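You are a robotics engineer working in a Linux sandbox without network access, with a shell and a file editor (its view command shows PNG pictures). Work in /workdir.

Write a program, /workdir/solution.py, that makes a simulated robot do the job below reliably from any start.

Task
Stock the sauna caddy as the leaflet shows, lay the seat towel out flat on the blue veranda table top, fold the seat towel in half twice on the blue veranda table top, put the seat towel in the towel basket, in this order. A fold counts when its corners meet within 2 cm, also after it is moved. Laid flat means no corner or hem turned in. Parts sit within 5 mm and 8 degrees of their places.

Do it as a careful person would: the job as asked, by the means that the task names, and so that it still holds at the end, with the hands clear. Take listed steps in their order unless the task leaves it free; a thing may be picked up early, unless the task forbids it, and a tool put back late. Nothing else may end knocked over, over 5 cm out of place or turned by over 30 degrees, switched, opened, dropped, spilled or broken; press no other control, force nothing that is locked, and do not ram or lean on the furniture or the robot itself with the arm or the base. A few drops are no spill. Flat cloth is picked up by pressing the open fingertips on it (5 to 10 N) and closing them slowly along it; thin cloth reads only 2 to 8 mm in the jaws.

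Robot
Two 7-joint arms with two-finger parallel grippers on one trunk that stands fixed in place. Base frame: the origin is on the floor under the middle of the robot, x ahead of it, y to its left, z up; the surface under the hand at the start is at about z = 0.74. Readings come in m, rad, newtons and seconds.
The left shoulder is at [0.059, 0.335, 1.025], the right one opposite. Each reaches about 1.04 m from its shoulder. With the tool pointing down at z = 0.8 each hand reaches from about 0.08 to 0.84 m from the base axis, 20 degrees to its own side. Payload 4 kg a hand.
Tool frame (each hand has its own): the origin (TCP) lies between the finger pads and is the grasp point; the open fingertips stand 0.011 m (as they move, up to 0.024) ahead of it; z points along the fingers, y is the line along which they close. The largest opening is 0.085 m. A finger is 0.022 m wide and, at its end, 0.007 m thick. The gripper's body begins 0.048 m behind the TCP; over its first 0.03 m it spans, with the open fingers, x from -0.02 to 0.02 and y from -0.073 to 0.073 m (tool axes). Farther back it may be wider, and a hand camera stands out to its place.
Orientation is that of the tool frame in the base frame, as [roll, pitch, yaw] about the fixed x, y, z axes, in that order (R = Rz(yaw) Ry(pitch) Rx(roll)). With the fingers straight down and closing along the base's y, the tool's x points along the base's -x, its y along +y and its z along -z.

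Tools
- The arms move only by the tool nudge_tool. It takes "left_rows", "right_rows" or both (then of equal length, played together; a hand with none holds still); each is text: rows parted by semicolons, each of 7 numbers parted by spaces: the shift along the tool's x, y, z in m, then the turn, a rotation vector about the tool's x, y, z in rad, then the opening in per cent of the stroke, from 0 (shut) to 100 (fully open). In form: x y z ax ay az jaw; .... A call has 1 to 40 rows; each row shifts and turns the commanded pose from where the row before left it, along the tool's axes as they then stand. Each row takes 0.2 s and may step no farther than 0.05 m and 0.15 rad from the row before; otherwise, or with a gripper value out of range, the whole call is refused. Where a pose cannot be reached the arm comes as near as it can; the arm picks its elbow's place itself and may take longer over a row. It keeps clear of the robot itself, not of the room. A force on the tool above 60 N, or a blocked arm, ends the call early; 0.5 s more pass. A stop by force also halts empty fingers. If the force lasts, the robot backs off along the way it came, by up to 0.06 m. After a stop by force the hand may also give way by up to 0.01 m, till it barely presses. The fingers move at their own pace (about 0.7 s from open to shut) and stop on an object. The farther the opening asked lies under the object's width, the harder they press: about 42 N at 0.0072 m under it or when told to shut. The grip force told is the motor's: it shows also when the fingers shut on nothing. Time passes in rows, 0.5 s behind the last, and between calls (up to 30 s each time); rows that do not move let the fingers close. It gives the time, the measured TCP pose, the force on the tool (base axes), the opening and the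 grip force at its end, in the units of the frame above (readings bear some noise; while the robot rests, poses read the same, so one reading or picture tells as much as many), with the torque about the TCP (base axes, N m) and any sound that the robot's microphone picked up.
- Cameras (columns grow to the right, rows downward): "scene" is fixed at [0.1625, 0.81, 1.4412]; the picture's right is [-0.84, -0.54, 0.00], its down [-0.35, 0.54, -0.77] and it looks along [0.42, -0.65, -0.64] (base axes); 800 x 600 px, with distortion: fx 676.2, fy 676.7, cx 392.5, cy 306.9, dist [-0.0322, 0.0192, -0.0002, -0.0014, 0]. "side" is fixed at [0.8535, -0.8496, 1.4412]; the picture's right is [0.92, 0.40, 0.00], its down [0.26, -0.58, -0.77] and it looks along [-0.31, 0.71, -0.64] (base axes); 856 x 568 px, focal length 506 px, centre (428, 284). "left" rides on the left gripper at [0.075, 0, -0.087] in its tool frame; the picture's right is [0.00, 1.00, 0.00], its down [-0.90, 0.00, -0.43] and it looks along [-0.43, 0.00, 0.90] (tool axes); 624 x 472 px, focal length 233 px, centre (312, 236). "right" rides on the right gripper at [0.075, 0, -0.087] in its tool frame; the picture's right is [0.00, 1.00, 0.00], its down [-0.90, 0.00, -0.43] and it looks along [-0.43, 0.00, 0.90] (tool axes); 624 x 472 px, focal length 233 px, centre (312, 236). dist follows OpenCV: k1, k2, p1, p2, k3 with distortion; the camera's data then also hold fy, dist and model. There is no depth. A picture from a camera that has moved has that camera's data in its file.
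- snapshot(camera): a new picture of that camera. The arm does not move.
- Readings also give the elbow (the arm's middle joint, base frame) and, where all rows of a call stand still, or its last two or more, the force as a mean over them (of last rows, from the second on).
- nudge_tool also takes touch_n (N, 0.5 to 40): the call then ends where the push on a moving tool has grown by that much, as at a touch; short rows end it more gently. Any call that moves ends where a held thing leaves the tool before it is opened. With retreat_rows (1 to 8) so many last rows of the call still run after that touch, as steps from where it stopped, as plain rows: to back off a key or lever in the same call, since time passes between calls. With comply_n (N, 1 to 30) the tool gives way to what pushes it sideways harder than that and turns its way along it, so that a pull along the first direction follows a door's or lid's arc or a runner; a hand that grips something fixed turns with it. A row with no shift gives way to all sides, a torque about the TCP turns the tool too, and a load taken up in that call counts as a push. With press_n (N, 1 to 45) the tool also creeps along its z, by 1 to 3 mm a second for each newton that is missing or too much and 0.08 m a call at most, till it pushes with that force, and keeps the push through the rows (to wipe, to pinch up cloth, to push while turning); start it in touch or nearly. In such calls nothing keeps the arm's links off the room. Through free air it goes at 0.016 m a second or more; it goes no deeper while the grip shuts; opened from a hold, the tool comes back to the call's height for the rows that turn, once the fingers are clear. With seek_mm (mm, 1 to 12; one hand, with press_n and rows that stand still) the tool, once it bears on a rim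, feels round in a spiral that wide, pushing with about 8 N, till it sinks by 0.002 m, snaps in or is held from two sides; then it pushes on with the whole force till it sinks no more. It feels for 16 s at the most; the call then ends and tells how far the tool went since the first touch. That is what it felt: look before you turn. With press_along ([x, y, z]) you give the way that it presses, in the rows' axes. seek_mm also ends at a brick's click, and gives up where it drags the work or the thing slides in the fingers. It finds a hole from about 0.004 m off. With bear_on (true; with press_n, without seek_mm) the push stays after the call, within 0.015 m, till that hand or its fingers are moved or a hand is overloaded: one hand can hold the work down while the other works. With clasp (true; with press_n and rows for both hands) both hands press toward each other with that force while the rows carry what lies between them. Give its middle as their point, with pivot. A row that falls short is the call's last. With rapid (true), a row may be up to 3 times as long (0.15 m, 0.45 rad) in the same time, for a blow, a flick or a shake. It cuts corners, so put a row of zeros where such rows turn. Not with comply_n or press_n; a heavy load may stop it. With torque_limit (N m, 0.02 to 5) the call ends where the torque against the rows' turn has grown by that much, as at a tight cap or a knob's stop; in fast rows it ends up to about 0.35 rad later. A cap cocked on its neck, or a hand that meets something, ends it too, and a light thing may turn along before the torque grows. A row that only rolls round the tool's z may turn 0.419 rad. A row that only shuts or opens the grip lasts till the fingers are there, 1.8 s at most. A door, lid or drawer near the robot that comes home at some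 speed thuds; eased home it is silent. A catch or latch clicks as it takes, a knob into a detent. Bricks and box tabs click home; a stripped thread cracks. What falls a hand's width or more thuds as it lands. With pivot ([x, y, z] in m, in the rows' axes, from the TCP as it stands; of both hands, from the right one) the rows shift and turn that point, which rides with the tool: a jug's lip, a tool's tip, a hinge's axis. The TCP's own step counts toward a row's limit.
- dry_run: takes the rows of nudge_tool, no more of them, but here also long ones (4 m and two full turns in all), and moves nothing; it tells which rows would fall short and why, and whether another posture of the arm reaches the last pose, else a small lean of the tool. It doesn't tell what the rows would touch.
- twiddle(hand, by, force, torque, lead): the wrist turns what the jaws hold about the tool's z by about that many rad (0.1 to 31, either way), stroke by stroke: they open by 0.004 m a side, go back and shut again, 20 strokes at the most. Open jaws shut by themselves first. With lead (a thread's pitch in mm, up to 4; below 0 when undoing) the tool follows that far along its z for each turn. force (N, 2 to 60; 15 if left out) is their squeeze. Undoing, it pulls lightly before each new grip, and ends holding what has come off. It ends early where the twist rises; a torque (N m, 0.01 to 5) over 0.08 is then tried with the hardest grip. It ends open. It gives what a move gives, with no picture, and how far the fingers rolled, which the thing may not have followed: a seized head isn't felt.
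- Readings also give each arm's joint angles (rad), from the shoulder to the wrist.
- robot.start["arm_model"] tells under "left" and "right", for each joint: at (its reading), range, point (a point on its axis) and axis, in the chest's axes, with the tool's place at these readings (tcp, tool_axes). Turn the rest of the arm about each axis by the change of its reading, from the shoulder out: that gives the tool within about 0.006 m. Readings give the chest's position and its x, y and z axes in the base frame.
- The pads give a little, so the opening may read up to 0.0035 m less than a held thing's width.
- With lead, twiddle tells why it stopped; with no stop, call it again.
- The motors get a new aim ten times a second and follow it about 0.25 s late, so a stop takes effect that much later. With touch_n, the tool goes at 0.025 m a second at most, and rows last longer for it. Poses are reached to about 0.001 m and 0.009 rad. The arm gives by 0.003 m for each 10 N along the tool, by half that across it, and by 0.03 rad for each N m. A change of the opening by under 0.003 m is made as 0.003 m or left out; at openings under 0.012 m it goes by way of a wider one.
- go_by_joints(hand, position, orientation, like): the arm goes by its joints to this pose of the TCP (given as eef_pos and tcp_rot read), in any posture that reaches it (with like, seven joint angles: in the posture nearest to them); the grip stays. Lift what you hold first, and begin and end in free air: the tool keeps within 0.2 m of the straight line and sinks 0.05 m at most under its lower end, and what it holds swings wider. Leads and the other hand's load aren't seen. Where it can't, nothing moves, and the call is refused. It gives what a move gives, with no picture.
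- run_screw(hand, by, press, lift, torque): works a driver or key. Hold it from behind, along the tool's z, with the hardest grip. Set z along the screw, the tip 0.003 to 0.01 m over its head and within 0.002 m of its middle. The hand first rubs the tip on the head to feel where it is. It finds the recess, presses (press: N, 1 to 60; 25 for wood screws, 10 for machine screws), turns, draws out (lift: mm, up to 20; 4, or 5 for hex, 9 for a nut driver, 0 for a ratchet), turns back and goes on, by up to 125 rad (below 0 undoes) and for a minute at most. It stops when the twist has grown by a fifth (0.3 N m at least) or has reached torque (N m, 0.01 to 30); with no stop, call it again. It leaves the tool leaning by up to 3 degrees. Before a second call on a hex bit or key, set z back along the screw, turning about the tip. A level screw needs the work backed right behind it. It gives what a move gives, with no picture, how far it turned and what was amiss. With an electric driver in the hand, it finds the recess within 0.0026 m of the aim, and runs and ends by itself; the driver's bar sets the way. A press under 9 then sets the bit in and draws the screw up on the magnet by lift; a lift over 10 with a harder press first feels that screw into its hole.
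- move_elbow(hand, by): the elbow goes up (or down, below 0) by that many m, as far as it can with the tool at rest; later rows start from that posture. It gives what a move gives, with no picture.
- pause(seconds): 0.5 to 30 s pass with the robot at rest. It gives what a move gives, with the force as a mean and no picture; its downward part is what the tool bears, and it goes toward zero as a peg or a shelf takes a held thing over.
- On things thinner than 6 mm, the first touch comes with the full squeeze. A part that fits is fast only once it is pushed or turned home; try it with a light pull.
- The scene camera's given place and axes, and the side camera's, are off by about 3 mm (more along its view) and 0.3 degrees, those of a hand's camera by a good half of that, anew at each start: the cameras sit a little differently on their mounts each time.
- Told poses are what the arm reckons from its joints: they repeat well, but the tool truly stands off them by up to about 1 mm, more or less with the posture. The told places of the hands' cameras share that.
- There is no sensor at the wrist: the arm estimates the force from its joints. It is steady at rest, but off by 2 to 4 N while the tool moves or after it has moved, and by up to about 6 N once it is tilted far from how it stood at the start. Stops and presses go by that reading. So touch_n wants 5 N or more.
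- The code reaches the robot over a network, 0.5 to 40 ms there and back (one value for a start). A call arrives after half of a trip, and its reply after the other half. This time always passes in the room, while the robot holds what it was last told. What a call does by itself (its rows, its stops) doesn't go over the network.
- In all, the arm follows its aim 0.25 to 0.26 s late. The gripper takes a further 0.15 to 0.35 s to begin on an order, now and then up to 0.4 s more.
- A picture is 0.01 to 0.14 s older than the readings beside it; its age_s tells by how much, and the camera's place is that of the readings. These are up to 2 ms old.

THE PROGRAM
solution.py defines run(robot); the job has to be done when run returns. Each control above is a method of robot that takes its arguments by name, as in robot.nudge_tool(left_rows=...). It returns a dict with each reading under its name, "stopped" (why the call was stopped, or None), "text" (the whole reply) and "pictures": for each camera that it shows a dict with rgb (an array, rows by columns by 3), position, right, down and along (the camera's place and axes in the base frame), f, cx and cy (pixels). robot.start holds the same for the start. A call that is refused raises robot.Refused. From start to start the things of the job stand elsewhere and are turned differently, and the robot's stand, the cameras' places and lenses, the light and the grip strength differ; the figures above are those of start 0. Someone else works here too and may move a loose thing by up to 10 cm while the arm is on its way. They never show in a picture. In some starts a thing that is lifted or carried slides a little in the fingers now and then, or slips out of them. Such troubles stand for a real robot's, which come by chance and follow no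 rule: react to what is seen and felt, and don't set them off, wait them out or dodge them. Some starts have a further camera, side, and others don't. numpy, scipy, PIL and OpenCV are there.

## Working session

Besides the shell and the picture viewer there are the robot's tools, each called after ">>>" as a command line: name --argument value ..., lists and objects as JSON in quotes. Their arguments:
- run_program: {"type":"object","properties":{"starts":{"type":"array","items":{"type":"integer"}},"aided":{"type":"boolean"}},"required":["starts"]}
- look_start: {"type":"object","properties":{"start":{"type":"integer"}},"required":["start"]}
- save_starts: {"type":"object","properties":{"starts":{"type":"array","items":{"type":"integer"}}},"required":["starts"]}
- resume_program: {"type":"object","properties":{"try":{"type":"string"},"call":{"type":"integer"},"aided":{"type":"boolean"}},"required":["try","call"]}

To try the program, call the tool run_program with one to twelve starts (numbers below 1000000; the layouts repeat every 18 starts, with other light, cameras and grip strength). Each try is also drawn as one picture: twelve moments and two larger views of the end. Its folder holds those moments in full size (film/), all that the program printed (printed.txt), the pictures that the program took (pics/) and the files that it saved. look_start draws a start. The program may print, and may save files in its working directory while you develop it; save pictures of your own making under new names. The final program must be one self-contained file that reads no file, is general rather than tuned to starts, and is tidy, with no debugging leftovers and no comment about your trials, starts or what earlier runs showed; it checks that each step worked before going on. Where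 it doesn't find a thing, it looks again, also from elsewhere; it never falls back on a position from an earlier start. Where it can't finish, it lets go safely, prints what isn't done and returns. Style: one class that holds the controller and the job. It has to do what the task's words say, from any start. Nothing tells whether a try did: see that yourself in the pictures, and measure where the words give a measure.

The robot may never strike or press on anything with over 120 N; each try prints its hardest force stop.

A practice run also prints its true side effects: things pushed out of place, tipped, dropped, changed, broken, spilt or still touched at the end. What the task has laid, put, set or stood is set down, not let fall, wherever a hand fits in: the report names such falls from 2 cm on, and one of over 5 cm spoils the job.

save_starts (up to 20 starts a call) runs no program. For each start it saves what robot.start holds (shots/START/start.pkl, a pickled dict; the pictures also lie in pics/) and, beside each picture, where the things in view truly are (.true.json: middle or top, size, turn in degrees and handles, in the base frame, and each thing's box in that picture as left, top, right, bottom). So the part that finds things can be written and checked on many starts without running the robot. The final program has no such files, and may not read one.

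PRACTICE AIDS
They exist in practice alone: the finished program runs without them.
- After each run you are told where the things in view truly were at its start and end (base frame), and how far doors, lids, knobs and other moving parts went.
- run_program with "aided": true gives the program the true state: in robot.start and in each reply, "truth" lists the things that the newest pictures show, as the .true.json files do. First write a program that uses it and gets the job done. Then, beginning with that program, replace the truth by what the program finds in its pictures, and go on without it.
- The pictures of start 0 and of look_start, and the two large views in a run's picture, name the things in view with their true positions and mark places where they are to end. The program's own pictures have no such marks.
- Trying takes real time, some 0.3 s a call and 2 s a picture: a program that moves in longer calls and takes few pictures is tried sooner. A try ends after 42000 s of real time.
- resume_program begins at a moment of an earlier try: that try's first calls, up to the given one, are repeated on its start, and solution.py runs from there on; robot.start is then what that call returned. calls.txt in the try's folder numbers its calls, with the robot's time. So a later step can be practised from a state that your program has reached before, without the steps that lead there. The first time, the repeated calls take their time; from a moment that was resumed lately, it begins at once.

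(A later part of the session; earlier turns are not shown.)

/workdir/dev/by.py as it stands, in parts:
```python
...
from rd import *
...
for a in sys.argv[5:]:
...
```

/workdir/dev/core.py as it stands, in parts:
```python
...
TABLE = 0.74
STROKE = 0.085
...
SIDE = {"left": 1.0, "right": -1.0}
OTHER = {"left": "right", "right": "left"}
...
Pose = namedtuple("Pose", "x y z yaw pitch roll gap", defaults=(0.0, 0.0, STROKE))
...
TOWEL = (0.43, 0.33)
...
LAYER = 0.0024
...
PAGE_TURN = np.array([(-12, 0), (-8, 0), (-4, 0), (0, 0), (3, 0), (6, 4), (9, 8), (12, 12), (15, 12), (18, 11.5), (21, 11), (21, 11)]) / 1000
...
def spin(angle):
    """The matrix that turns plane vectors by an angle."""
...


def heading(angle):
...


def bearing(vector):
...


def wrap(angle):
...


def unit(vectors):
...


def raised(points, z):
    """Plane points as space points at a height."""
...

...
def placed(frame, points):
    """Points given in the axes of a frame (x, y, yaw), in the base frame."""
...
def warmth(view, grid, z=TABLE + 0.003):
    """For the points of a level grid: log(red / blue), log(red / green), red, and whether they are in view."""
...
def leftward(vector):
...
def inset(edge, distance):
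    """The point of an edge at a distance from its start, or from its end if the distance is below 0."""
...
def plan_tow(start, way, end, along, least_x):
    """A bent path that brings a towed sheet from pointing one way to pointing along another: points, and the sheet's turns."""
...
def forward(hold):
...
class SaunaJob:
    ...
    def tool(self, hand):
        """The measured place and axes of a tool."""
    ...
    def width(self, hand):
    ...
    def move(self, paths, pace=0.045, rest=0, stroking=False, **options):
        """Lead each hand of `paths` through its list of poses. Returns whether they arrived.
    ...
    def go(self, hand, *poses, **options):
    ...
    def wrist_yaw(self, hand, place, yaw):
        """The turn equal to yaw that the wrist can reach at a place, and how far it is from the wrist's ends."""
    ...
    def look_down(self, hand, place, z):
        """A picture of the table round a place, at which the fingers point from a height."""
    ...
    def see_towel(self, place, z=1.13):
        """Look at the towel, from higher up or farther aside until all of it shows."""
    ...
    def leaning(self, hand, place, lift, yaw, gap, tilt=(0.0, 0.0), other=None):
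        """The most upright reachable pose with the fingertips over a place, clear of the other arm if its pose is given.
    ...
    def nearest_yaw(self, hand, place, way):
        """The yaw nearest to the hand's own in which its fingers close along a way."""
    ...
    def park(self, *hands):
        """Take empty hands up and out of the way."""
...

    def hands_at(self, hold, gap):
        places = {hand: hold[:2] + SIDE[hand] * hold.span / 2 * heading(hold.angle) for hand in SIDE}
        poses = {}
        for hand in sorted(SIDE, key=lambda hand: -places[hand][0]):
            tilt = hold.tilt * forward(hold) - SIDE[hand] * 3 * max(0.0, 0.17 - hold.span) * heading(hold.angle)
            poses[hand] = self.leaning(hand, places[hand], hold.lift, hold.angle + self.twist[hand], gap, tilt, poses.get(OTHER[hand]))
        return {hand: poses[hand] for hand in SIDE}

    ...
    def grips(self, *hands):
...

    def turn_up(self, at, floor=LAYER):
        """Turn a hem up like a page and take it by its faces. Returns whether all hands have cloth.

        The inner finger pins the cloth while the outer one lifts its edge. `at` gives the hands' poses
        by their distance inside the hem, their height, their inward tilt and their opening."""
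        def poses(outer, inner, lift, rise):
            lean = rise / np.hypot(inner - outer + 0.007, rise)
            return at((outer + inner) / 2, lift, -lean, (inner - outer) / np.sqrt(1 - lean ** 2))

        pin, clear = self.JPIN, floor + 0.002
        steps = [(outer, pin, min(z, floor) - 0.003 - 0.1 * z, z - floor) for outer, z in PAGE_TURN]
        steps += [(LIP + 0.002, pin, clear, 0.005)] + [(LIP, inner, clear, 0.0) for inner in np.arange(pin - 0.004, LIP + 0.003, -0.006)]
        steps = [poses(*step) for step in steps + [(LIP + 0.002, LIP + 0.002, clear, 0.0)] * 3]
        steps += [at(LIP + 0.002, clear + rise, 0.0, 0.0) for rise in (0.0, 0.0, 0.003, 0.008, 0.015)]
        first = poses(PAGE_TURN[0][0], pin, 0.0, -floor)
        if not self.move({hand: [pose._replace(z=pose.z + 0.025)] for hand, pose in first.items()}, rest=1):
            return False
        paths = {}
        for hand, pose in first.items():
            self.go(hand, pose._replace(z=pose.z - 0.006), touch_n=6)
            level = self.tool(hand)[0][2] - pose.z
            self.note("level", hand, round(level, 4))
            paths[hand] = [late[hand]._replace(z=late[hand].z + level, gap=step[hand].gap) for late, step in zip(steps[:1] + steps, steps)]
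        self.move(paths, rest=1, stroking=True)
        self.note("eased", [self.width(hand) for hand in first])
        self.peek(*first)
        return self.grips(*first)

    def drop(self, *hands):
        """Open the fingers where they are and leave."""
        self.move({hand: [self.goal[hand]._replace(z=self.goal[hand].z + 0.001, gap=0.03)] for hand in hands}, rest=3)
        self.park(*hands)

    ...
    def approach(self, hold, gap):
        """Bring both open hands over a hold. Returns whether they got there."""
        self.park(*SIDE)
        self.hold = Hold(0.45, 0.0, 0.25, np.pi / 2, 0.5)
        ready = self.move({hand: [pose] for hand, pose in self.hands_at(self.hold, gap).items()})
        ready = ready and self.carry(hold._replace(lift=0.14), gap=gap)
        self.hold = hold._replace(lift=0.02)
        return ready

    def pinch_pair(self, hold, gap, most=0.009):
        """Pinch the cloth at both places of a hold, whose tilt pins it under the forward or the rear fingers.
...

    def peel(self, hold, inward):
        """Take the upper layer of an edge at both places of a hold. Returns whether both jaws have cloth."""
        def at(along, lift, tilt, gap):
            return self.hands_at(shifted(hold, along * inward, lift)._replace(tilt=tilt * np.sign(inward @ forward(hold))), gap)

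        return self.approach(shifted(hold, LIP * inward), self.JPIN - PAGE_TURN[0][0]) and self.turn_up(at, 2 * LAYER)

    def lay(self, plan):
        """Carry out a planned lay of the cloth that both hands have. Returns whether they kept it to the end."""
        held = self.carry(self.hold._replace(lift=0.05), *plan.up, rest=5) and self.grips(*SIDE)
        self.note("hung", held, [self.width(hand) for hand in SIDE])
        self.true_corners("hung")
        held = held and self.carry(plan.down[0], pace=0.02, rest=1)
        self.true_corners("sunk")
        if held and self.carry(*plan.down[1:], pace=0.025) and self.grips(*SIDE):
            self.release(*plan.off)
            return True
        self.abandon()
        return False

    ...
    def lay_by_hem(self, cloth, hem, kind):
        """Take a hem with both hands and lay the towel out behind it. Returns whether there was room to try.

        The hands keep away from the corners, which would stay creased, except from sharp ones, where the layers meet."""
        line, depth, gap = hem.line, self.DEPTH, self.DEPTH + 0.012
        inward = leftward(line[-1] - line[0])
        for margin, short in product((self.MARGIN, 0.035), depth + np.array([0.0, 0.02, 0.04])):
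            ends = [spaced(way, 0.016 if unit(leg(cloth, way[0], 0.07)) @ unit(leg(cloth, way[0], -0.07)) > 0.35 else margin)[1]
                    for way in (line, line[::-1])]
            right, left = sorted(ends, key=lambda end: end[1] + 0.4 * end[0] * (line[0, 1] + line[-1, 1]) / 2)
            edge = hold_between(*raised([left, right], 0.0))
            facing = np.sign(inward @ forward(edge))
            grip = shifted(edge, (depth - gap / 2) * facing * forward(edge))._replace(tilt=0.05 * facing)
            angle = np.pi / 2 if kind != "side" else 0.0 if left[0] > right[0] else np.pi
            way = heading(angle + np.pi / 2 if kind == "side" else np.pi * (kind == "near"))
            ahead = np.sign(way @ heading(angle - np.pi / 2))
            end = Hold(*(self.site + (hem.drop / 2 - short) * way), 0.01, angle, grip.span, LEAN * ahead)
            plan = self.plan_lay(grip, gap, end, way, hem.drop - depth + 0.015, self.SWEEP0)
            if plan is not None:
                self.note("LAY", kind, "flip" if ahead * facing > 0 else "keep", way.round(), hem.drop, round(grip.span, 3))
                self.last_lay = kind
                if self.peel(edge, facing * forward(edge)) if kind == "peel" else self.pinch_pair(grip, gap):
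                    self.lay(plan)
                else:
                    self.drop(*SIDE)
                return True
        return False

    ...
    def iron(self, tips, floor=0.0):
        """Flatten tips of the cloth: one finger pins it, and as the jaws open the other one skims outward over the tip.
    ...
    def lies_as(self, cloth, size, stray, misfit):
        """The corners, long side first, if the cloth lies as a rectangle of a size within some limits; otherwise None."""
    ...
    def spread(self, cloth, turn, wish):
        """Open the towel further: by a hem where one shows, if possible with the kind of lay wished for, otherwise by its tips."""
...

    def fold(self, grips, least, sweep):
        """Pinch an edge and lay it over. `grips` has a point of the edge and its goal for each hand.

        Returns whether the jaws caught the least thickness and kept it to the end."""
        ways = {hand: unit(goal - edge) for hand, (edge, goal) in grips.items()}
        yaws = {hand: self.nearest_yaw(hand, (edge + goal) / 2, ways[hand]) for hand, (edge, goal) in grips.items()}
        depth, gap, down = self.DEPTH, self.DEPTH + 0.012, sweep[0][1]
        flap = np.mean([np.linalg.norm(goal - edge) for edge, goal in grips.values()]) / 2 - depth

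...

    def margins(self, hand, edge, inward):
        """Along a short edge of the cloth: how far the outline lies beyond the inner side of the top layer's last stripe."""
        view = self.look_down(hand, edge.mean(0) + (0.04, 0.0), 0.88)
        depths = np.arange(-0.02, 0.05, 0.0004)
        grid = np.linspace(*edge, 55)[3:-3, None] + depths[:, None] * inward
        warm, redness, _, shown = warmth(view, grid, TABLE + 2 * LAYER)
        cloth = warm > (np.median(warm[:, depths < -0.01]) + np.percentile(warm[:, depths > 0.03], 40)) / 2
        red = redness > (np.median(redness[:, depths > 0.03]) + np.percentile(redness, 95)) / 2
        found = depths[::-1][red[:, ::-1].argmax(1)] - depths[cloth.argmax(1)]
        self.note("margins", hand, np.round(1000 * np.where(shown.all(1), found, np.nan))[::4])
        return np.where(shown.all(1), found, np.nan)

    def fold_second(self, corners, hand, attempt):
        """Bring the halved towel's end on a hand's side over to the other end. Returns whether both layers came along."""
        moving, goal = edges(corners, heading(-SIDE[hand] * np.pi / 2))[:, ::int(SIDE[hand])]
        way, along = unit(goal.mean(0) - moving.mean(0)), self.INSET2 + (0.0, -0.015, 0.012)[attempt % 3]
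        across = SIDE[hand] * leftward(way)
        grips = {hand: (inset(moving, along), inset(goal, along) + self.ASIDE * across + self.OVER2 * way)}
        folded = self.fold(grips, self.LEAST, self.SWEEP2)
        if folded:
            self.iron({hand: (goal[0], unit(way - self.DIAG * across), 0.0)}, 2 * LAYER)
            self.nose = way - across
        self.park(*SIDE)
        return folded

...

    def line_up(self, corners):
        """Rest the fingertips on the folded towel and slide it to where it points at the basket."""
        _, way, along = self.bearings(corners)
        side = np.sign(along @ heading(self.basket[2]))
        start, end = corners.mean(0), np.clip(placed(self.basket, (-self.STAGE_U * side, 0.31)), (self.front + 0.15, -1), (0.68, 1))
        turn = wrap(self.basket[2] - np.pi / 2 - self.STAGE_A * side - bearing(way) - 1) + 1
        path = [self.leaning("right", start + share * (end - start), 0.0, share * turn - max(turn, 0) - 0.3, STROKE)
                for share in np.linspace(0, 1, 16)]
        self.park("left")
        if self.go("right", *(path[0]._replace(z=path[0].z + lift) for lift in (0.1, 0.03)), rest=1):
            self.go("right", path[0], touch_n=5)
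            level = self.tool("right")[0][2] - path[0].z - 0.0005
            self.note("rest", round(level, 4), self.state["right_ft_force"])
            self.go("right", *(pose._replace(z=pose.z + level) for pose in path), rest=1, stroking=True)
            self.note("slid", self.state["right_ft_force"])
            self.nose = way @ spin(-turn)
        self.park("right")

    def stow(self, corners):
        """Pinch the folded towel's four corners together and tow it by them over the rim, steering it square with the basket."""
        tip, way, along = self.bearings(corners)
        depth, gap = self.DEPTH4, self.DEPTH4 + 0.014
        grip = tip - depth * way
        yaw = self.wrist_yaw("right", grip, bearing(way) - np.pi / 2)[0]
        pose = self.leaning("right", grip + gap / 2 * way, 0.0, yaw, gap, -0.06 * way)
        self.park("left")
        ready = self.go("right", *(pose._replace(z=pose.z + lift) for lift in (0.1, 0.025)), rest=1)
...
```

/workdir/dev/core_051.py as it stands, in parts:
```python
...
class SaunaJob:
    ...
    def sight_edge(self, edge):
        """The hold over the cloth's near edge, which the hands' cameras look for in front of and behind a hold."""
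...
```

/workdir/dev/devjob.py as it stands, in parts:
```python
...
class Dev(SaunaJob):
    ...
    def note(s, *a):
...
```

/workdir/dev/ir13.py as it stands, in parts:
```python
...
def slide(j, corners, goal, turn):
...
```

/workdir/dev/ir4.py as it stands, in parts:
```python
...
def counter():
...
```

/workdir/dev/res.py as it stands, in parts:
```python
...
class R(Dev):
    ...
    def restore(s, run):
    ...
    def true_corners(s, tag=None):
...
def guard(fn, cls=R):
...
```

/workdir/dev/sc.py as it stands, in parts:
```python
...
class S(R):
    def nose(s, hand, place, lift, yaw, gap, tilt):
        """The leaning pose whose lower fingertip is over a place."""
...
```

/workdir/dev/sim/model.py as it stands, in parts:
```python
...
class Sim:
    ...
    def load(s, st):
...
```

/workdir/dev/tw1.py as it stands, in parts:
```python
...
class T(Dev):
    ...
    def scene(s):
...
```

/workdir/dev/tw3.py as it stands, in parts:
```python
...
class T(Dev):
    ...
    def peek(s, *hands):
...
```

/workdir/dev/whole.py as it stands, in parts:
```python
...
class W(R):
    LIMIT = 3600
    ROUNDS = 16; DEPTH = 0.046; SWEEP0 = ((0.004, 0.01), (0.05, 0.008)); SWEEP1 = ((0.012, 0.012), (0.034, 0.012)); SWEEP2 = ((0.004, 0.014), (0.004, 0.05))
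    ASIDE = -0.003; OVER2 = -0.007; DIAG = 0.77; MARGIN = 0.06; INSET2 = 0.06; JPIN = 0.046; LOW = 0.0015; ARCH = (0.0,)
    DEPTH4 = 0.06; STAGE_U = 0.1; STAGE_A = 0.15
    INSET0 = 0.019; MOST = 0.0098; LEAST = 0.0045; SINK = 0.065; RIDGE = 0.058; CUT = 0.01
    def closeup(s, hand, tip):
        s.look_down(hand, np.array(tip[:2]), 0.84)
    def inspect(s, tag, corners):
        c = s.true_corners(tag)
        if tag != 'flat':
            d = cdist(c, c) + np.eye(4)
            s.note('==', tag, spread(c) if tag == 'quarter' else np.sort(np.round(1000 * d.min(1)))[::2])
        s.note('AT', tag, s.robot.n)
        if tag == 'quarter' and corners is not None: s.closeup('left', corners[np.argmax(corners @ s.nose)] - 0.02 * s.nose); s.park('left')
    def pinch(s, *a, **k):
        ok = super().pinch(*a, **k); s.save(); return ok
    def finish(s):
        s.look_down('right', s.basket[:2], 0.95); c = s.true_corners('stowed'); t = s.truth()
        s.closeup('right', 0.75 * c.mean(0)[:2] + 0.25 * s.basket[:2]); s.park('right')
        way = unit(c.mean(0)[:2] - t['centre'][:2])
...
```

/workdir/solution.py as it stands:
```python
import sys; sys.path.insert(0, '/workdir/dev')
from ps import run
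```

```bash
cd /workdir; sed -i 's/\\| level \\|/\\|\] level \\|/' dev/lg; grep -h RES runs/09[67]*/log.txt | cut -d']' -f2-
```

```text
 RES level -0.4 shut (0.0023, 1.8) eased 0.0023 0.0023 z [60. 65.]
 RES level -0.5 shut (0.0023, 0.8) eased 0.0023 0.0023 z [63.  0.]
 RES level -0.3 shut (0.0027, -0.1) eased 0.0023 0.0023 z [2. 0.]
 RES level -0.1 shut (0.0023, 0.7) eased 0.0023 0.0023 z [0. 0.]
 RES level 0.0 shut (0.009, 11.3) eased 0.009 0.009 z [62.  0.]
 RES level -0.2 shut (0.0031, 8.9) eased 0.0023 0.0023 z [65. 79.]
 RES level -0.2 shut (0.0066, 16.4) eased 0.0066 0.0062 z [4. 0.]
 RES level -0.4 shut (0.007, 16.5) eased 0.0066 0.0066 z [0. 2.]
```

View /workdir/v/a.png

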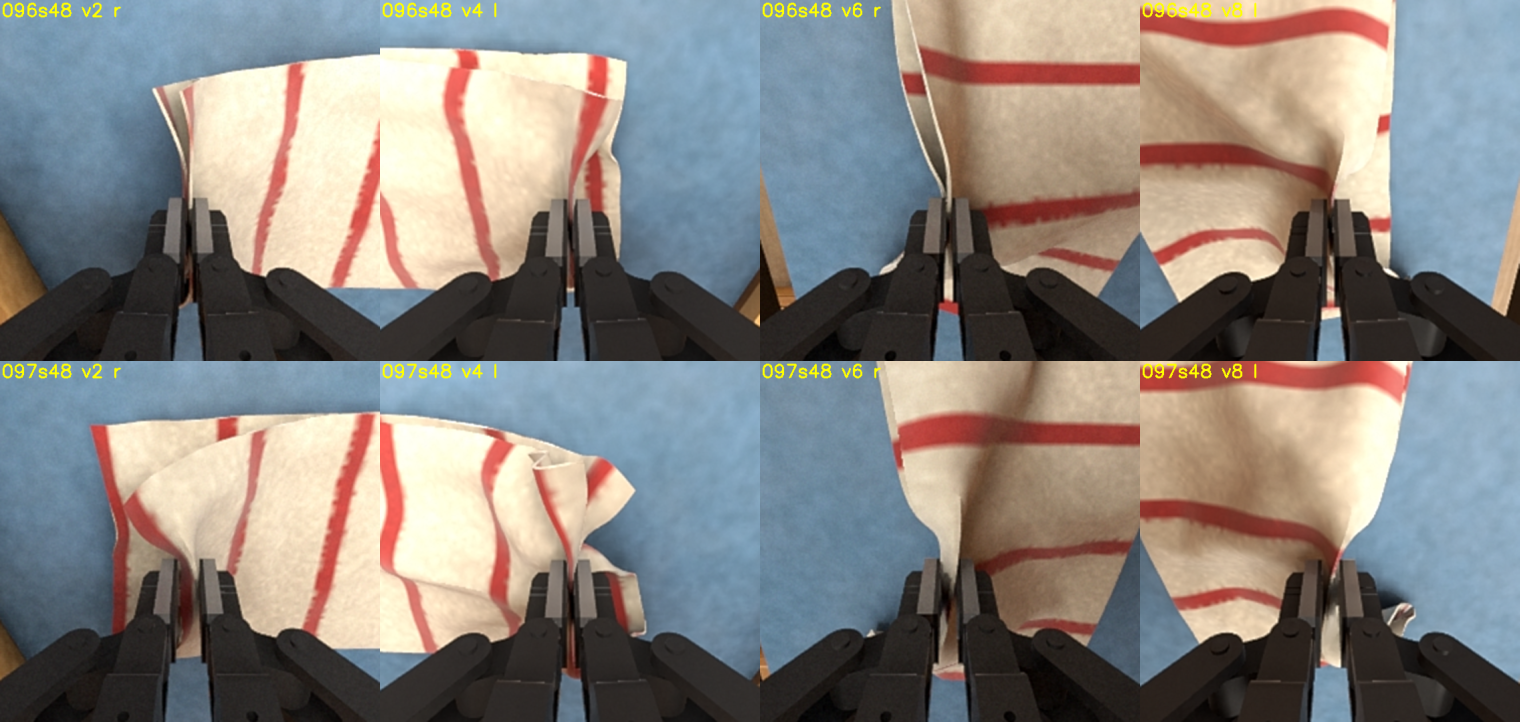

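```bash
cd /workdir/dev
cat > /tmp/ed.py <<'EOF'
import re
p='/workdir/dev/core.py'; s=open(p).read()
a=s.index('    def turn_up('); b=s.index('    def drop(')
s=s[:a]+'''    def turn_up(self, hand, edge, inward, yaw, floor):
        """Turn an edge up like a page and take it by its faces. Returns whether the hand has cloth.

        The inner finger keeps the cloth flat, whose top is at `floor`, while the outer one pushes its edge in and up."""
        def at(outer, outer_z, inner, inner_z):
            tilt = (inner_z - outer_z) / np.hypot(inner - outer + 0.007, inner_z - outer_z)
            return self.leaning(hand, edge + (outer + inner) / 2 * inward, min(outer_z, inner_z) + 0.002 * abs(tilt), yaw,
                                (inner - outer) / np.sqrt(1 - tilt ** 2), tilt * inward)

        pin, push, clear = self.JPIN, self.JPUSH, floor + 0.0027
        first, lip = at(-0.008, 0.0, pin, floor), self.JADV + PAGE_TURN[-1][0]
        steps = [at(outer, -0.0015, pin, floor - 0.0015) for outer in np.linspace(-0.008, self.JADV, 4)]
        steps += [at(self.JADV + outer, z - push, pin, floor - push) for outer, z in PAGE_TURN]
        steps += [at(lip, clear + 0.0025, pin, clear), at(lip, clear, (lip + pin) / 2, clear)] + [at(lip + 0.002, clear, lip + 0.002, clear)] * 3
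        if not self.go(hand, *(first._replace(z=first.z + lift) for lift in (0.08, 0.02)), rest=1):
            return False
        self.go(hand, first._replace(z=first.z - 0.006), touch_n=6)
        level = self.tool(hand)[0][2] - first.z
        self.note("level", hand, round(level, 4))
        self.go(hand, *(Pose(*(late[:3] + raised(0.001 * (k % 2) * heading(yaw), level)), *late[3:6], step.gap)
                        for k, (late, step) in enumerate(zip(steps[:1] + steps, steps))), rest=2, stroking=True)
        self.note("eased", [self.width(hand)])
        return self.grips(hand)

'''+s[b:]
s=re.sub(r"PAGE_TURN = .*\n","PAGE_TURN = np.array([(3, 4), (6, 8), (9, 12), (12, 12), (15, 11.4), (18, 10.8)]) / 1000  # a fingertip's way in and up\n",s)
a=s.index('    def peel('); b=s.index('    def lay(')
s=s[:a]+s[b:]
s=s.replace('if self.peel(edge, facing * forward(edge)) if kind == "peel" else self.pinch_pair(grip, gap):','if self.pinch_pair(grip, gap):')
a=s.index('    def fold('); b=s.index('    def margins(')
s=s[:a]+'''    def sight_edge(self, hand, point, inward):
        """Where the cloth's edge passes a point, as seen from close above."""
        view = self.look_down(hand, point + (0.045, 0.0), 0.86)
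        depths = np.arange(-0.02, 0.04, 0.0004)
        grid = (point + np.outer(np.linspace(-0.01, 0.01, 11), leftward(inward)))[:, None] + depths[:, None] * inward
        warm = warmth(view, grid, TABLE + LAYER)[0]
        return point + np.median(depths[np.argmax(warm > np.median(warm[:, depths < -0.01]) + 0.35, 1)]) * inward

    def fold(self, hand, edge, goal):
        """Turn a point of an edge up and lay it over on a goal. Returns whether the hand kept it to the end."""
        way, span = unit(goal - edge), np.linalg.norm(goal - edge)
        yaw, flap = self.nearest_yaw(hand, (edge + goal) / 2, way), span / 2 - 0.025

        def at(short, lift, tilt, gap=0.0):
            return self.leaning(hand, goal - short * way, lift, yaw, gap, tilt * way)

        if not self.turn_up(hand, self.sight_edge(hand, edge, way), way, yaw, self.JFLOOR):
            self.drop(hand)
            return False
        self.true_corners("pinched")
        arc = [at(span / 2 + flap * np.cos(swing), self.ARC * flap * np.sin(swing), np.interp(swing, (0, 0.6, 1.5, 2.4), self.TILTS))
               for swing in np.arange(0.2, 2.7, 0.3)]
        held = self.go(hand, *arc[:2], pace=0.03, rest=1)
        self.peek(hand)
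        self.true_corners("lifted")
        held = self.go(hand, *arc[2:], pace=0.03, rest=1) and self.grips(hand)
        self.peek(hand)
        self.true_corners("over")
        held = self.go(hand, at(self.SHORT + 0.004, 0.035, self.TILTS[-1]), at(self.SHORT, self.DOWN, self.TILTS[-1]), pace=0.015, rest=1) and held
        self.true_corners("down")
        self.peek(hand)
        self.go(hand, at(self.SHORT - 0.003, self.DOWN, self.TILTS[-1], 0.02), rest=3)
        self.go(hand, at(self.SHORT - 0.025, self.DOWN + 0.008, self.TILTS[-1], 0.02), at(self.SHORT - 0.025, 0.1, 0.0, 0.02), pace=0.015)
        self.true_corners("left")
        self.peek(hand)
        return held

'''+s[b:]
s=s.replace('''        grips = {hand: (inset(moving, along), inset(goal, along) + self.ASIDE * across + self.OVER2 * way)}
        folded = self.fold(grips, self.LEAST, self.SWEEP2)
        if folded:
            self.iron({hand: (goal[0], unit(way - self.DIAG * across), 0.0)}, 2 * LAYER)
''','''        folded = self.fold(hand, inset(moving, along), inset(goal, along) + self.ASIDE * across)
        if folded:
''')
open(p,'w').write(s)
p='/workdir/dev/whole.py'; s=open(p).read()
s=s.replace("JPIN = 0.046","JPIN = 0.034; JPUSH = 0.001; JADV = 0.005; JFLOOR = 0.0043; ARC = 0.85; TILTS = (0, 0.15, 0, -0.4); SHORT = 0.016; DOWN = 0.009").replace("ASIDE = -0.003; OVER2 = -0.007;","ASIDE = 0.0;")
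open(p,'w').write(s)
EOF
python /tmp/ed.py; echo "[dict(FROM='093_start48', DO='right line stow')]" > variants.txt; echo 0 > count.txt; python -c "import j2"; sed -i 's/from ps import/from j2 import/' ../solution.py
```

```text
(no output)
```

>>> resume_program --try "093_start48" --call 270 --aided true

```text
start 48: the program ran to its end; ended at 491 s after 9 calls; force stops 0; side effects: none; picture: runs/098_start48/film.png
truly, at the start (base frame, m): sauna caddy middle [0.467, 0.405, 0.751], turned -106.0 degrees; brown scent bottle middle [0.365, 0.054, 0.785], turned -21.0 degrees; green scent bottle middle [0.593, 0.131, 0.785], turned -97.0 degrees; grey scent bottle middle [0.605, 0.192, 0.785], turned -51.0 degrees; foot balm pot middle [0.309, 0.153, 0.766], turned 176.0 degrees; round yellow soap middle [0.596, 0.03, 0.758], turned 32.0 degrees; round bath brush middle [0.281, 0.073, 0.773], turned -104.0 degrees; berry cordial can middle [0.476, 0.241, 0.786], turned 92.0 degrees; berry cordial can middle [0.479, 0.103, 0.786], turned 64.0 degrees; seat towel middle [0.396, -0.065, 0.759], its own corners [[0.406, 0.04, 0.741], [0.461, -0.108, 0.741], [0.342, -0.18, 0.742], [0.297, -0.013, 0.756]], 27% lying open; blue veranda table top top [0.57, 0.0, 0.74], turned -90.0 degrees; towel basket top [0.498, -0.392, 0.745], turned -77.0 degrees; sauna caddy leaflet middle [0.773, 0.359, 0.873], turned -89.0 degrees; towel basket middle [0.498, -0.392, 0.76], turned -77.0 degrees
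truly, at the end (base frame, m): sauna caddy middle [0.467, 0.405, 0.751], turned -106.0 degrees; brown scent bottle middle [0.517, 0.426, 0.793], turned -54.0 degrees; green scent bottle middle [0.498, 0.361, 0.793], turned -33.0 degrees; grey scent bottle middle [0.444, 0.448, 0.793], turned -51.0 degrees; foot balm pot middle [0.424, 0.379, 0.774], turned -172.0 degrees; round yellow soap middle [0.37, 0.468, 0.766], turned 36.0 degrees; round bath brush middle [0.35, 0.402, 0.781], turned -104.0 degrees; berry cordial can middle [0.573, 0.34, 0.794], turned -5.0 degrees; berry cordial can middle [0.592, 0.407, 0.794], turned 60.0 degrees; seat towel middle [0.391, 0.011, 0.742], its own corners [[0.318, 0.231, 0.744], [0.314, -0.201, 0.743], [0.313, -0.208, 0.741], [0.323, 0.227, 0.741]], 50% lying open; blue veranda table top top [0.57, 0.0, 0.74], turned -90.0 degrees; towel basket top [0.498, -0.392, 0.745], turned -77.0 degrees; towel basket middle [0.498, -0.392, 0.76], turned -77.0 degrees
```

```bash
cd /workdir; dev/lg; cd dev; python by.py 4 380 '[130,70,494,400]' peek,look_down 098
```

```text
/workdir/runs/098_start48
[0 v-1 r0] VAR {'FROM': '093_start48','DO': 'right line stow'}
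[2 v0 r2] sheet [-2.  5. 11.  2.] stray 8.0 area 1.04
  [5] !! right hand out of reach,approached as far as the arm can: row 4 (row 4: joint 3,7 at its end (1 is at the shoulder); short by 0.031 m and 0.017 rad)
[7 v1 r7] HOME right [-2.525,-0.101,-2.471,1.536,-0.063,1.531,2.997]
```

```bash
cd /workdir/dev; python - <<'EOF'
p='core.py'; s=open(p).read()
s=s.replace("        folded = self.fold(hand, inset","        self.park(*SIDE)\n        folded = self.fold(hand, inset")
open(p,'w').write(s)
EOF
```

```text
(no output)
```

>>> resume_program --try "093_start48" --call 270 --aided true

```text
start 48: the program ran to its end; ended at 505 s after 24 calls; force stops 0; side effects: none; picture: runs/099_start48/film.png
truly, at the start (base frame, m): sauna caddy middle [0.467, 0.405, 0.751], turned -106.0 degrees; brown scent bottle middle [0.365, 0.054, 0.785], turned -21.0 degrees; green scent bottle middle [0.593, 0.131, 0.785], turned -97.0 degrees; grey scent bottle middle [0.605, 0.192, 0.785], turned -51.0 degrees; foot balm pot middle [0.309, 0.153, 0.766], turned 176.0 degrees; round yellow soap middle [0.596, 0.03, 0.758], turned 32.0 degrees; round bath brush middle [0.281, 0.073, 0.773], turned -104.0 degrees; berry cordial can middle [0.476, 0.241, 0.786], turned 92.0 degrees; berry cordial can middle [0.479, 0.103, 0.786], turned 64.0 degrees; seat towel middle [0.396, -0.065, 0.759], its own corners [[0.406, 0.04, 0.741], [0.461, -0.108, 0.741], [0.342, -0.18, 0.742], [0.297, -0.013, 0.756]], 27% lying open; blue veranda table top top [0.57, 0.0, 0.74], turned -90.0 degrees; towel basket top [0.498, -0.392, 0.745], turned -77.0 degrees; sauna caddy leaflet middle [0.773, 0.359, 0.873], turned -89.0 degrees; towel basket middle [0.498,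 -0.392, 0.76], turned -77.0 degrees
truly, at the end (base frame, m): sauna caddy middle [0.467, 0.405, 0.751], turned -106.0 degrees; brown scent bottle middle [0.517, 0.426, 0.793], turned -54.0 degrees; green scent bottle middle [0.498, 0.361, 0.793], turned -33.0 degrees; grey scent bottle middle [0.444, 0.448, 0.793], turned -51.0 degrees; foot balm pot middle [0.424, 0.379, 0.774], turned -172.0 degrees; round yellow soap middle [0.37, 0.468, 0.766], turned 36.0 degrees; round bath brush middle [0.35, 0.402, 0.781], turned -104.0 degrees; berry cordial can middle [0.573, 0.34, 0.794], turned -5.0 degrees; berry cordial can middle [0.592, 0.407, 0.794], turned 60.0 degrees; seat towel middle [0.386, 0.106, 0.746], its own corners [[0.318, 0.231, 0.745], [0.296, 0.141, 0.749], [0.286, 0.131, 0.741], [0.323, 0.227, 0.741]], 26% lying open; blue veranda table top top [0.57, 0.0, 0.74], turned -90.0 degrees; towel basket top [0.498, -0.392, 0.745], turned -77.0 degrees; towel basket middle [0.498, -0.392, 0.76], turned -77.0 degrees
```

```bash
cd /workdir; dev/lg; cd dev; python by.py 4 380 '[130,70,494,400]' peek,look_down 099
```

```text
/workdir/runs/099_start48
[0 v-1 r0] VAR {'FROM': '093_start48','DO': 'right line stow'}
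[2 v0 r2] sheet [-2.  5. 11.  2.] stray 8.0 area 1.04
[3 v0 r4] HOME right [-2.546,-0.093,-2.505,1.541,-0.052,1.527,2.983]
[9 v1 r38] eased [0.0023]
[10 v1 r40] C pinched [[318,231,3],[319,-194,8],[320,-185,0],[323,227,0]] 0.76
[13 v2 r49] C lifted [[318,231,4],[316,-169,82],[318,-167,78],[323,227,0]] 0.831
  [14] !! right hand out of reach,approached as far as the arm can: row 13 (row 13: the arm would meet the other arm; short by 0.011 m and 0.017 rad)
[16 v3 r67] C over [[318,231,4],[321,101,154],[323,100,149],[323,227,0]] 0.896
  [17] !! right hand out of reach,approached as far as the arm can: row 1 (row 1: the arm would meet the other arm; short by 0.014 m and 0.0 rad)
[18 v3 r72] C down [[318,231,4],[321,102,152],[323,101,148],[323,227,0]] 0.895
  [20] !! right hand out of reach,approached as far as the arm can: row 1 (row 1: the arm would meet the other arm; short by 0.042 m and 0.017 rad)
  [21] !! right hand out of reach,approached as far as the arm can: row 1 (row 1: the arm would meet the other arm; short by 0.015 m and 0.0 rad)
[22 v4 r82] C left [[318,231,4],[296,141,8],[286,131,0],[323,227,0]] 0.773
```

```bash
cd /workdir/dev; python - <<'EOF'
p='core.py'; s=open(p).read()
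s=s.replace("        self.park(*SIDE)\n        folded = self.fold(hand, inset","        self.make_way_for(hand)\n        folded = self.fold(hand, inset")
s=s.replace('''    def hands_at(''','''    def make_way_for(self, hand):
        """Swing the other arm out, so that a hand can work all over the table."""
        self.park(*SIDE)
        self.go(OTHER[hand], Pose(0.3, -0.6 * SIDE[hand], 1.12, -1.1 * SIDE[hand]))

    def hands_at(''')
s=s.replace('''        self.park("left")
        if self.go("right", *(path''','''        self.make_way_for("right")
        if self.go("right", *(path''')
s=s.replace('''            self.nose = way @ spin(-turn)
        self.park("right")''','''            self.nose = way @ spin(-turn)
        self.park(*SIDE)''')
open(p,'w').write(s)
EOF
python - <<'EOF'
import json,glob
for s in (0,3,5):
    for t in json.load(open(glob.glob(f'/workdir/shots/{s}/pics/*scene.true.json')[0])):
        if 'table' in t['name']: print(t)
EOF
```

```text
Traceback (most recent call last):
  File "<stdin>", line 4, in <module>
TypeError: string indices must be integers, not 'str'
```

>>> resume_program --try "093_start48" --call 270 --aided true

```text
start 48: the program ran to its end; ended at 599 s after 71 calls; force stops 0; side effects: none; picture: runs/100_start48/film.png
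truly, at the start (base frame, m): sauna caddy middle [0.467, 0.405, 0.751], turned -106.0 degrees; brown scent bottle middle [0.365, 0.054, 0.785], turned -21.0 degrees; green scent bottle middle [0.593, 0.131, 0.785], turned -97.0 degrees; grey scent bottle middle [0.605, 0.192, 0.785], turned -51.0 degrees; foot balm pot middle [0.309, 0.153, 0.766], turned 176.0 degrees; round yellow soap middle [0.596, 0.03, 0.758], turned 32.0 degrees; round bath brush middle [0.281, 0.073, 0.773], turned -104.0 degrees; berry cordial can middle [0.476, 0.241, 0.786], turned 92.0 degrees; berry cordial can middle [0.479, 0.103, 0.786], turned 64.0 degrees; seat towel middle [0.396, -0.065, 0.759], its own corners [[0.406, 0.04, 0.741], [0.461, -0.108, 0.741], [0.342, -0.18, 0.742], [0.297, -0.013, 0.756]], 27% lying open; blue veranda table top top [0.57, 0.0, 0.74], turned -90.0 degrees; towel basket top [0.498, -0.392, 0.745], turned -77.0 degrees; sauna caddy leaflet middle [0.773, 0.359, 0.873], turned -89.0 degrees; towel basket middle [0.498, -0.392, 0.76], turned -77.0 degrees
truly, at the end (base frame, m): sauna caddy middle [0.467, 0.405, 0.751], turned -106.0 degrees; brown scent bottle middle [0.517, 0.426, 0.793], turned -54.0 degrees; green scent bottle middle [0.498, 0.361, 0.793], turned -33.0 degrees; grey scent bottle middle [0.444, 0.448, 0.793], turned -51.0 degrees; foot balm pot middle [0.424, 0.379, 0.774], turned -172.0 degrees; round yellow soap middle [0.37, 0.468, 0.766], turned 36.0 degrees; round bath brush middle [0.35, 0.402, 0.781], turned -104.0 degrees; berry cordial can middle [0.573, 0.34, 0.794], turned -5.0 degrees; berry cordial can middle [0.592, 0.407, 0.794], turned 60.0 degrees; seat towel middle [0.521, -0.366, 0.756], its own corners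 [[0.416, -0.467, 0.746], [0.411, -0.471, 0.749], [0.417, -0.478, 0.748], [0.58, -0.258, 0.741]], 29% lying open; blue veranda table top top [0.57, 0.0, 0.74], turned -90.0 degrees; towel basket top [0.498, -0.392, 0.745], turned -77.0 degrees; towel basket middle [0.498, -0.392, 0.76], turned -77.0 degrees
```

```bash
cd /workdir; dev/lg; cd dev; python by.py 4 380 '[130,70,494,400]' peek,look_down 100
```

```text
/workdir/runs/100_start48
[0 v-1 r0] VAR {'FROM': '093_start48','DO': 'right line stow'}
[2 v0 r2] sheet [-2.  4. 11.  2.] stray 8.2 area 1.04
[3 v0 r4] HOME right [-2.546,-0.093,-2.505,1.541,-0.052,1.525,2.983]
[10 v1 r45] eased [0.0023]
[11 v1 r46] C pinched [[318,231,3],[318,-194,10],[320,-188,0],[323,227,0]] 0.761
[14 v2 r56] C lifted [[318,231,4],[314,-167,86],[317,-165,82],[323,227,0]] 0.832
[17 v3 r81] C over [[318,231,4],[319,186,96],[323,173,96],[323,227,0]] 0.838
[19 v3 r95] C down [[319,230,2],[323,234,20],[332,223,34],[323,227,0]] 0.775
[23 v4 r109] C left [[319,231,2],[317,238,6],[316,232,8],[323,228,0]] 0.757
[26 v5 r114] C quarter [[319,231,2],[317,238,6],[316,232,8],[323,228,0]] 0.757
[26 v5 r114] == quarter 13
[28 v6 r117] sheet [7. 4. 8. 5.] stray 4.0 area 1.081
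[29 v6 r118] C quarter [[319,231,2],[317,238,6],[316,232,8],[323,228,0]] 0.757
[29 v6 r118] == quarter 13
[36 v7 r137] rest 0.0036 [-0.2,0.3,0.2]
[37 v7 r187] slid [-1.5,1.2,1.7]
[39 v7 r194] C quarter [[573,-183,1],[574,-190,6],[576,-185,7],[570,-179,0]] 0.756
[39 v7 r194] == quarter 13
[41 v8 r197] sheet [10.  7.  7.  7.] stray 5.5 area 1.099
[45 v8 r231] shut [(0.0066,[1.2,-3.6,11.9])]
[46 v8 r254] eased [0.0043]
[48 v9 r256] C pinched [[552,-137,9],[548,-139,18],[553,-137,17],[558,-151,10]] 0.778
[48 v9 r256] tow -130 -127 [[0.557,-0.135],[0.631,-0.223],[0.639,-0.303],[0.58,-0.376],[0.455,-0.442]]
[50 v9 r282] C third [[640,-252,90],[637,-254,99],[641,-252,98],[648,-248,5]] 0.857
[52 v9 r298] C two [[606,-354,90],[603,-355,99],[607,-354,99],[616,-285,12]] 0.857
[54 v9 r327] C down [[453,-440,25],[449,-438,35],[453,-441,34],[582,-257,0]] 0.795
[58 v9 r359] C left [[418,-468,5],[416,-465,14],[422,-473,13],[580,-258,0]] 0.792
[58 v9 r359] iron ['right'] [0]
  [63] STOP stopped in row 2 (right hand): the held thing left the tool; the commanded pose is now the measured one
[68 v11 r422] C stowed [[416,-467,5],[411,-471,8],[417,-478,7],[580,-258,0]] 0.79
[71 v12 r426] == stowed 273 over 11 centre [27. 19.]
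```

View /workdir/v/a.png

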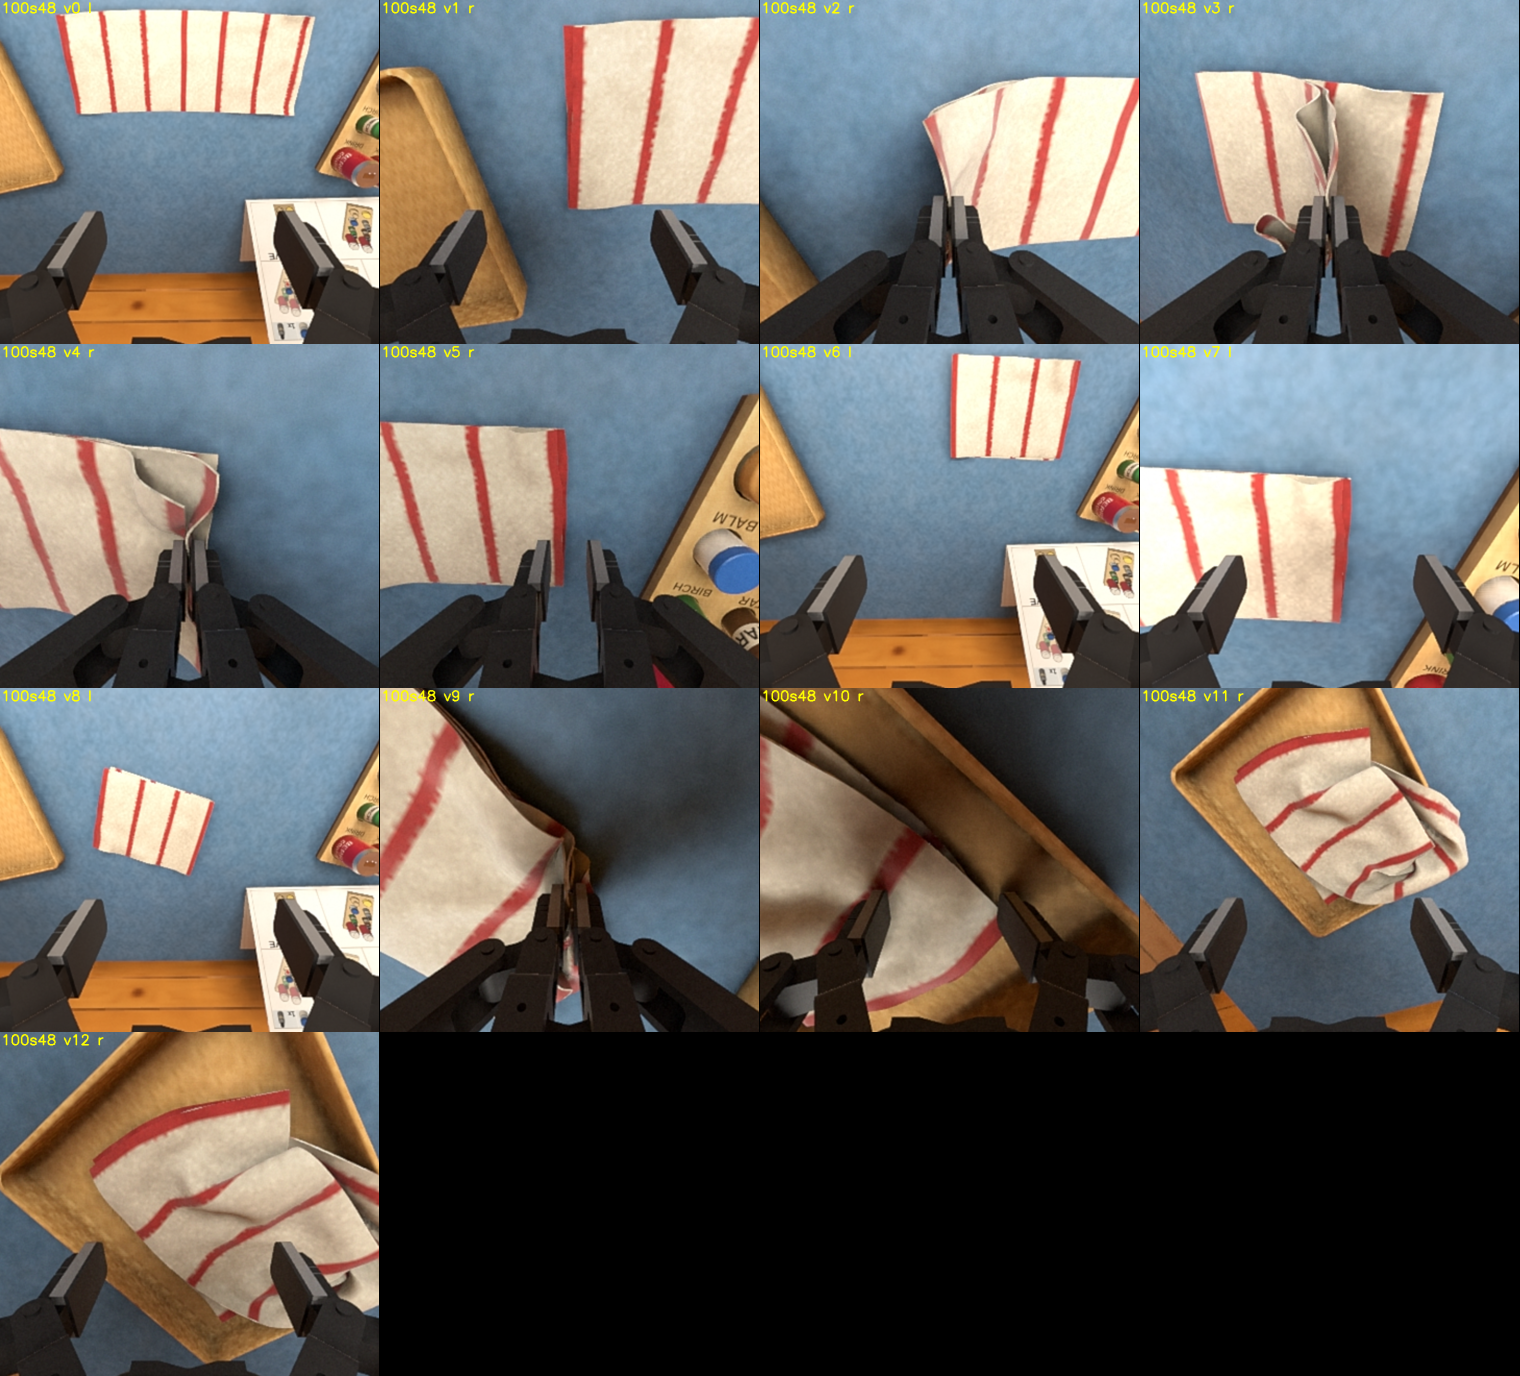

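```bash
cd /workdir/dev
cp core.py core_100.py
python - <<'EOF'
p='core.py'; s=open(p).read()
a=s.index('    def line_up('); b=s.index('    def stow(')
s=s[:a]+'''    def slide(self, start, end, turn):
        """Rest the fingertips on the folded towel's middle and slide it to a place, turning it on the way."""
        path = [self.leaning("right", start + share * (end - start), 0.0, share * turn - max(turn, 0) - 0.3, STROKE)
                for share in np.linspace(0, 1, 4)]
        self.make_way_for("right")
        if self.go("right", *(path[0]._replace(z=path[0].z + lift) for lift in (0.1, 0.03)), rest=1):
            self.go("right", path[0], touch_n=5)
            level = self.tool("right")[0][2] - path[0].z - 0.0005
            self.note("rest", round(level, 4), self.state["right_ft_force"])
            self.go("right", *(pose._replace(z=pose.z + level) for pose in path), rest=1, stroking=True)
            self.note("slid", self.state["right_ft_force"])
            self.nose = self.nose @ spin(-turn)
        self.park(*SIDE)

'''+s[b:]
open(p,'w').write(s)
EOF
cat > sw.py <<'EOF'
"""stow variants on a quarter"""
from whole import *
from ps import vee
def frame(j, place):
    c = j.lies_as(j.see_towel(place, 1.0), np.array(TOWEL) / 2, 0.06, 0.06); i = np.argmax(c @ j.nose)
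    return c.mean(0), c[i] - c[i ^ 1], c[i] - c[3 - i]
def glide(j, hand, edge, way, yaw, steps):
    def pose(o, oz, i, iz, push=0.0):
        o, oz, i, iz, push = np.array([o, oz, i, iz, push]) / 1000
        tilt = (iz - oz) / np.hypot(i - o + 0.007, iz - oz)
        return j.leaning(hand, edge + (o + i) / 2 * way, min(oz, iz) - push + 0.002 * abs(tilt), yaw, (i - o) / np.sqrt(1 - tilt ** 2), tilt * way)
    first = pose(*steps[0][:4])
    j.go(hand, first._replace(z=first.z + 0.08), first._replace(z=first.z + 0.02), rest=1)
    j.go(hand, first._replace(z=first.z - 0.006), touch_n=6)
    level = j.tool(hand)[0][2] - first.z
    P = [pose(*s) for s in steps]; P = P + P[-1:] * 2
    P = [late._replace(z=late.z + level, gap=p.gap, x=late.x + 0.001 * (k % 2) * np.cos(yaw), y=late.y + 0.001 * (k % 2) * np.sin(yaw)) for k, (late, p) in enumerate(zip(P[:1] + P, P))]
    j.move({hand: P}, rest=2, stroking=True); shut = j.width(hand), j.state[hand + '_ft_force'][2]
    j.move({hand: [P[-1]._replace(z=P[-1].z + r) for r in np.geomspace(0.0015, 0.02, 6)]}); j.note('RES', shut, j.width(hand))
def rel(j, tag):
    c = j.true_corners(); j.note('REL', tag, spread(c), np.round(1000 * (c[[0, 1, 2]] - c[3])).astype(int).tolist(), 'L1', np.round(1000 * (c[3] - (0, 0, 0.741))), j.width('right'))
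def main(j):
    v = eval(open('/workdir/dev/variants.txt').read()); v = v[counter() % len(v)]
    j.restore(v['FROM']); j.note('VAR', v); j.__dict__.update(v); j.nose = np.array(v.get('NOSE', (-1.0, 1.0)))
    mid, long, short = frame(j, j.site + (-0.05, 0.1 * j.nose[1]))
    lead = unit(v['LEAD'] @ np.array([long, short])); diagonal = all(v['LEAD'])
    side = -np.sign(lead @ leftward(long * v['LEAD'][0])) if diagonal else 0
    end = placed(j.basket, (-0.1 * side, 0.31 if diagonal else 0.255))
    j.slide(mid, end, wrap(j.basket[2] - np.pi / 2 - 0.15 * side - bearing(lead)))
    mid, long, short = frame(j, end); rel(j, 'slid'); j.park('left')
    way = unit(v['LEAD'] @ np.array([long, short])); edge = mid + v['AT'] @ np.array([long, short]) / 2
    yaw = j.wrist_yaw('right', edge, bearing(way) - np.pi / 2)[0]
    if not diagonal: edge = j.sight_edge('right', edge, -way)
    if 'VEE' in v: glide(j, 'right', edge, -way, yaw, eval(v['VEE']))
    else: j.turn_up('right', edge, -way, yaw, j.JFLOOR)
    depth = v['D']; grip = edge - depth * way; rel(j, 'pinched')
    along = heading(j.basket[2] - np.pi / 2 + side * (np.pi / 2 - bearing(TOWEL)))
    if diagonal: end = j.basket[:2] + (np.hypot(*TOWEL) / 4 - depth - 0.008) * along; points, turns = plan_tow(grip, way, end, along, j.front + 0.03)
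    else: end = j.basket[:2] + grip - mid + 0.008 * way; points, turns = np.linspace(grip, end, 17), np.zeros(17)
    done = np.r_[0, np.cumsum(np.linalg.norm(np.diff(points, axis=0), axis=1))]; top = v.get('TOP', 0.09); tilt = v.get('TILT', -0.4)
    lifts = np.minimum(np.interp(done, (0, 0.015, 0.05), (0.03, 0.06, top)), np.interp(done[-1] - done, (0, 0.015, 0.06, 0.11), (v.get('END', 0.014), 0.03, 0.065, top)))
    path = [j.leaning('right', p, l, yaw + t, 0.0, tilt * min(1, d / 0.05) * way @ spin(-t)) for p, t, l, d in zip(points, turns, lifts, done)]
    for tag, part in zip(('third', 'two', 'down'), np.array_split(np.array(path), 3)):
        j.go('right', *(Pose(*p) for p in part), pace=0.03); j.peek('right'); rel(j, tag)
    along = way @ spin(-turns[-1])
    for ahead, lift, t, gap in v.get('OFF', ((0.003, 0.012, tilt, 0.022), (0.018, 0.03, tilt, 0.022), (0.018, 0.1, 0, 0.022))):
        j.go('right', j.leaning('right', end + ahead * along, lift, path[-1].yaw, gap, t * along), rest=2)
    rel(j, 'left')
    if 'VEE' in v: j.iron({"right": (end + (depth - 0.004) * along, along, 0.0)}, 0.005)
    j.park('right'); j.finish()
run = guard(main, W)
EOF
cat > variants.txt <<'EOF'
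[dict(FROM='100_start48', LEAD=(0,-1), AT=(0.1,-1), JPIN=0.046, JADV=0.008, JFLOOR=0.008, D=0.02),
 dict(FROM='100_start48', LEAD=(-1,-1), AT=(-1,-1), JPIN=0.056, JADV=0.012, JFLOOR=0.008, D=0.025)]
EOF
echo 0 > count.txt; python -c "import sw"; sed -i 's/from j2 import/from sw import/' ../solution.py
```

```text
(no output)
```

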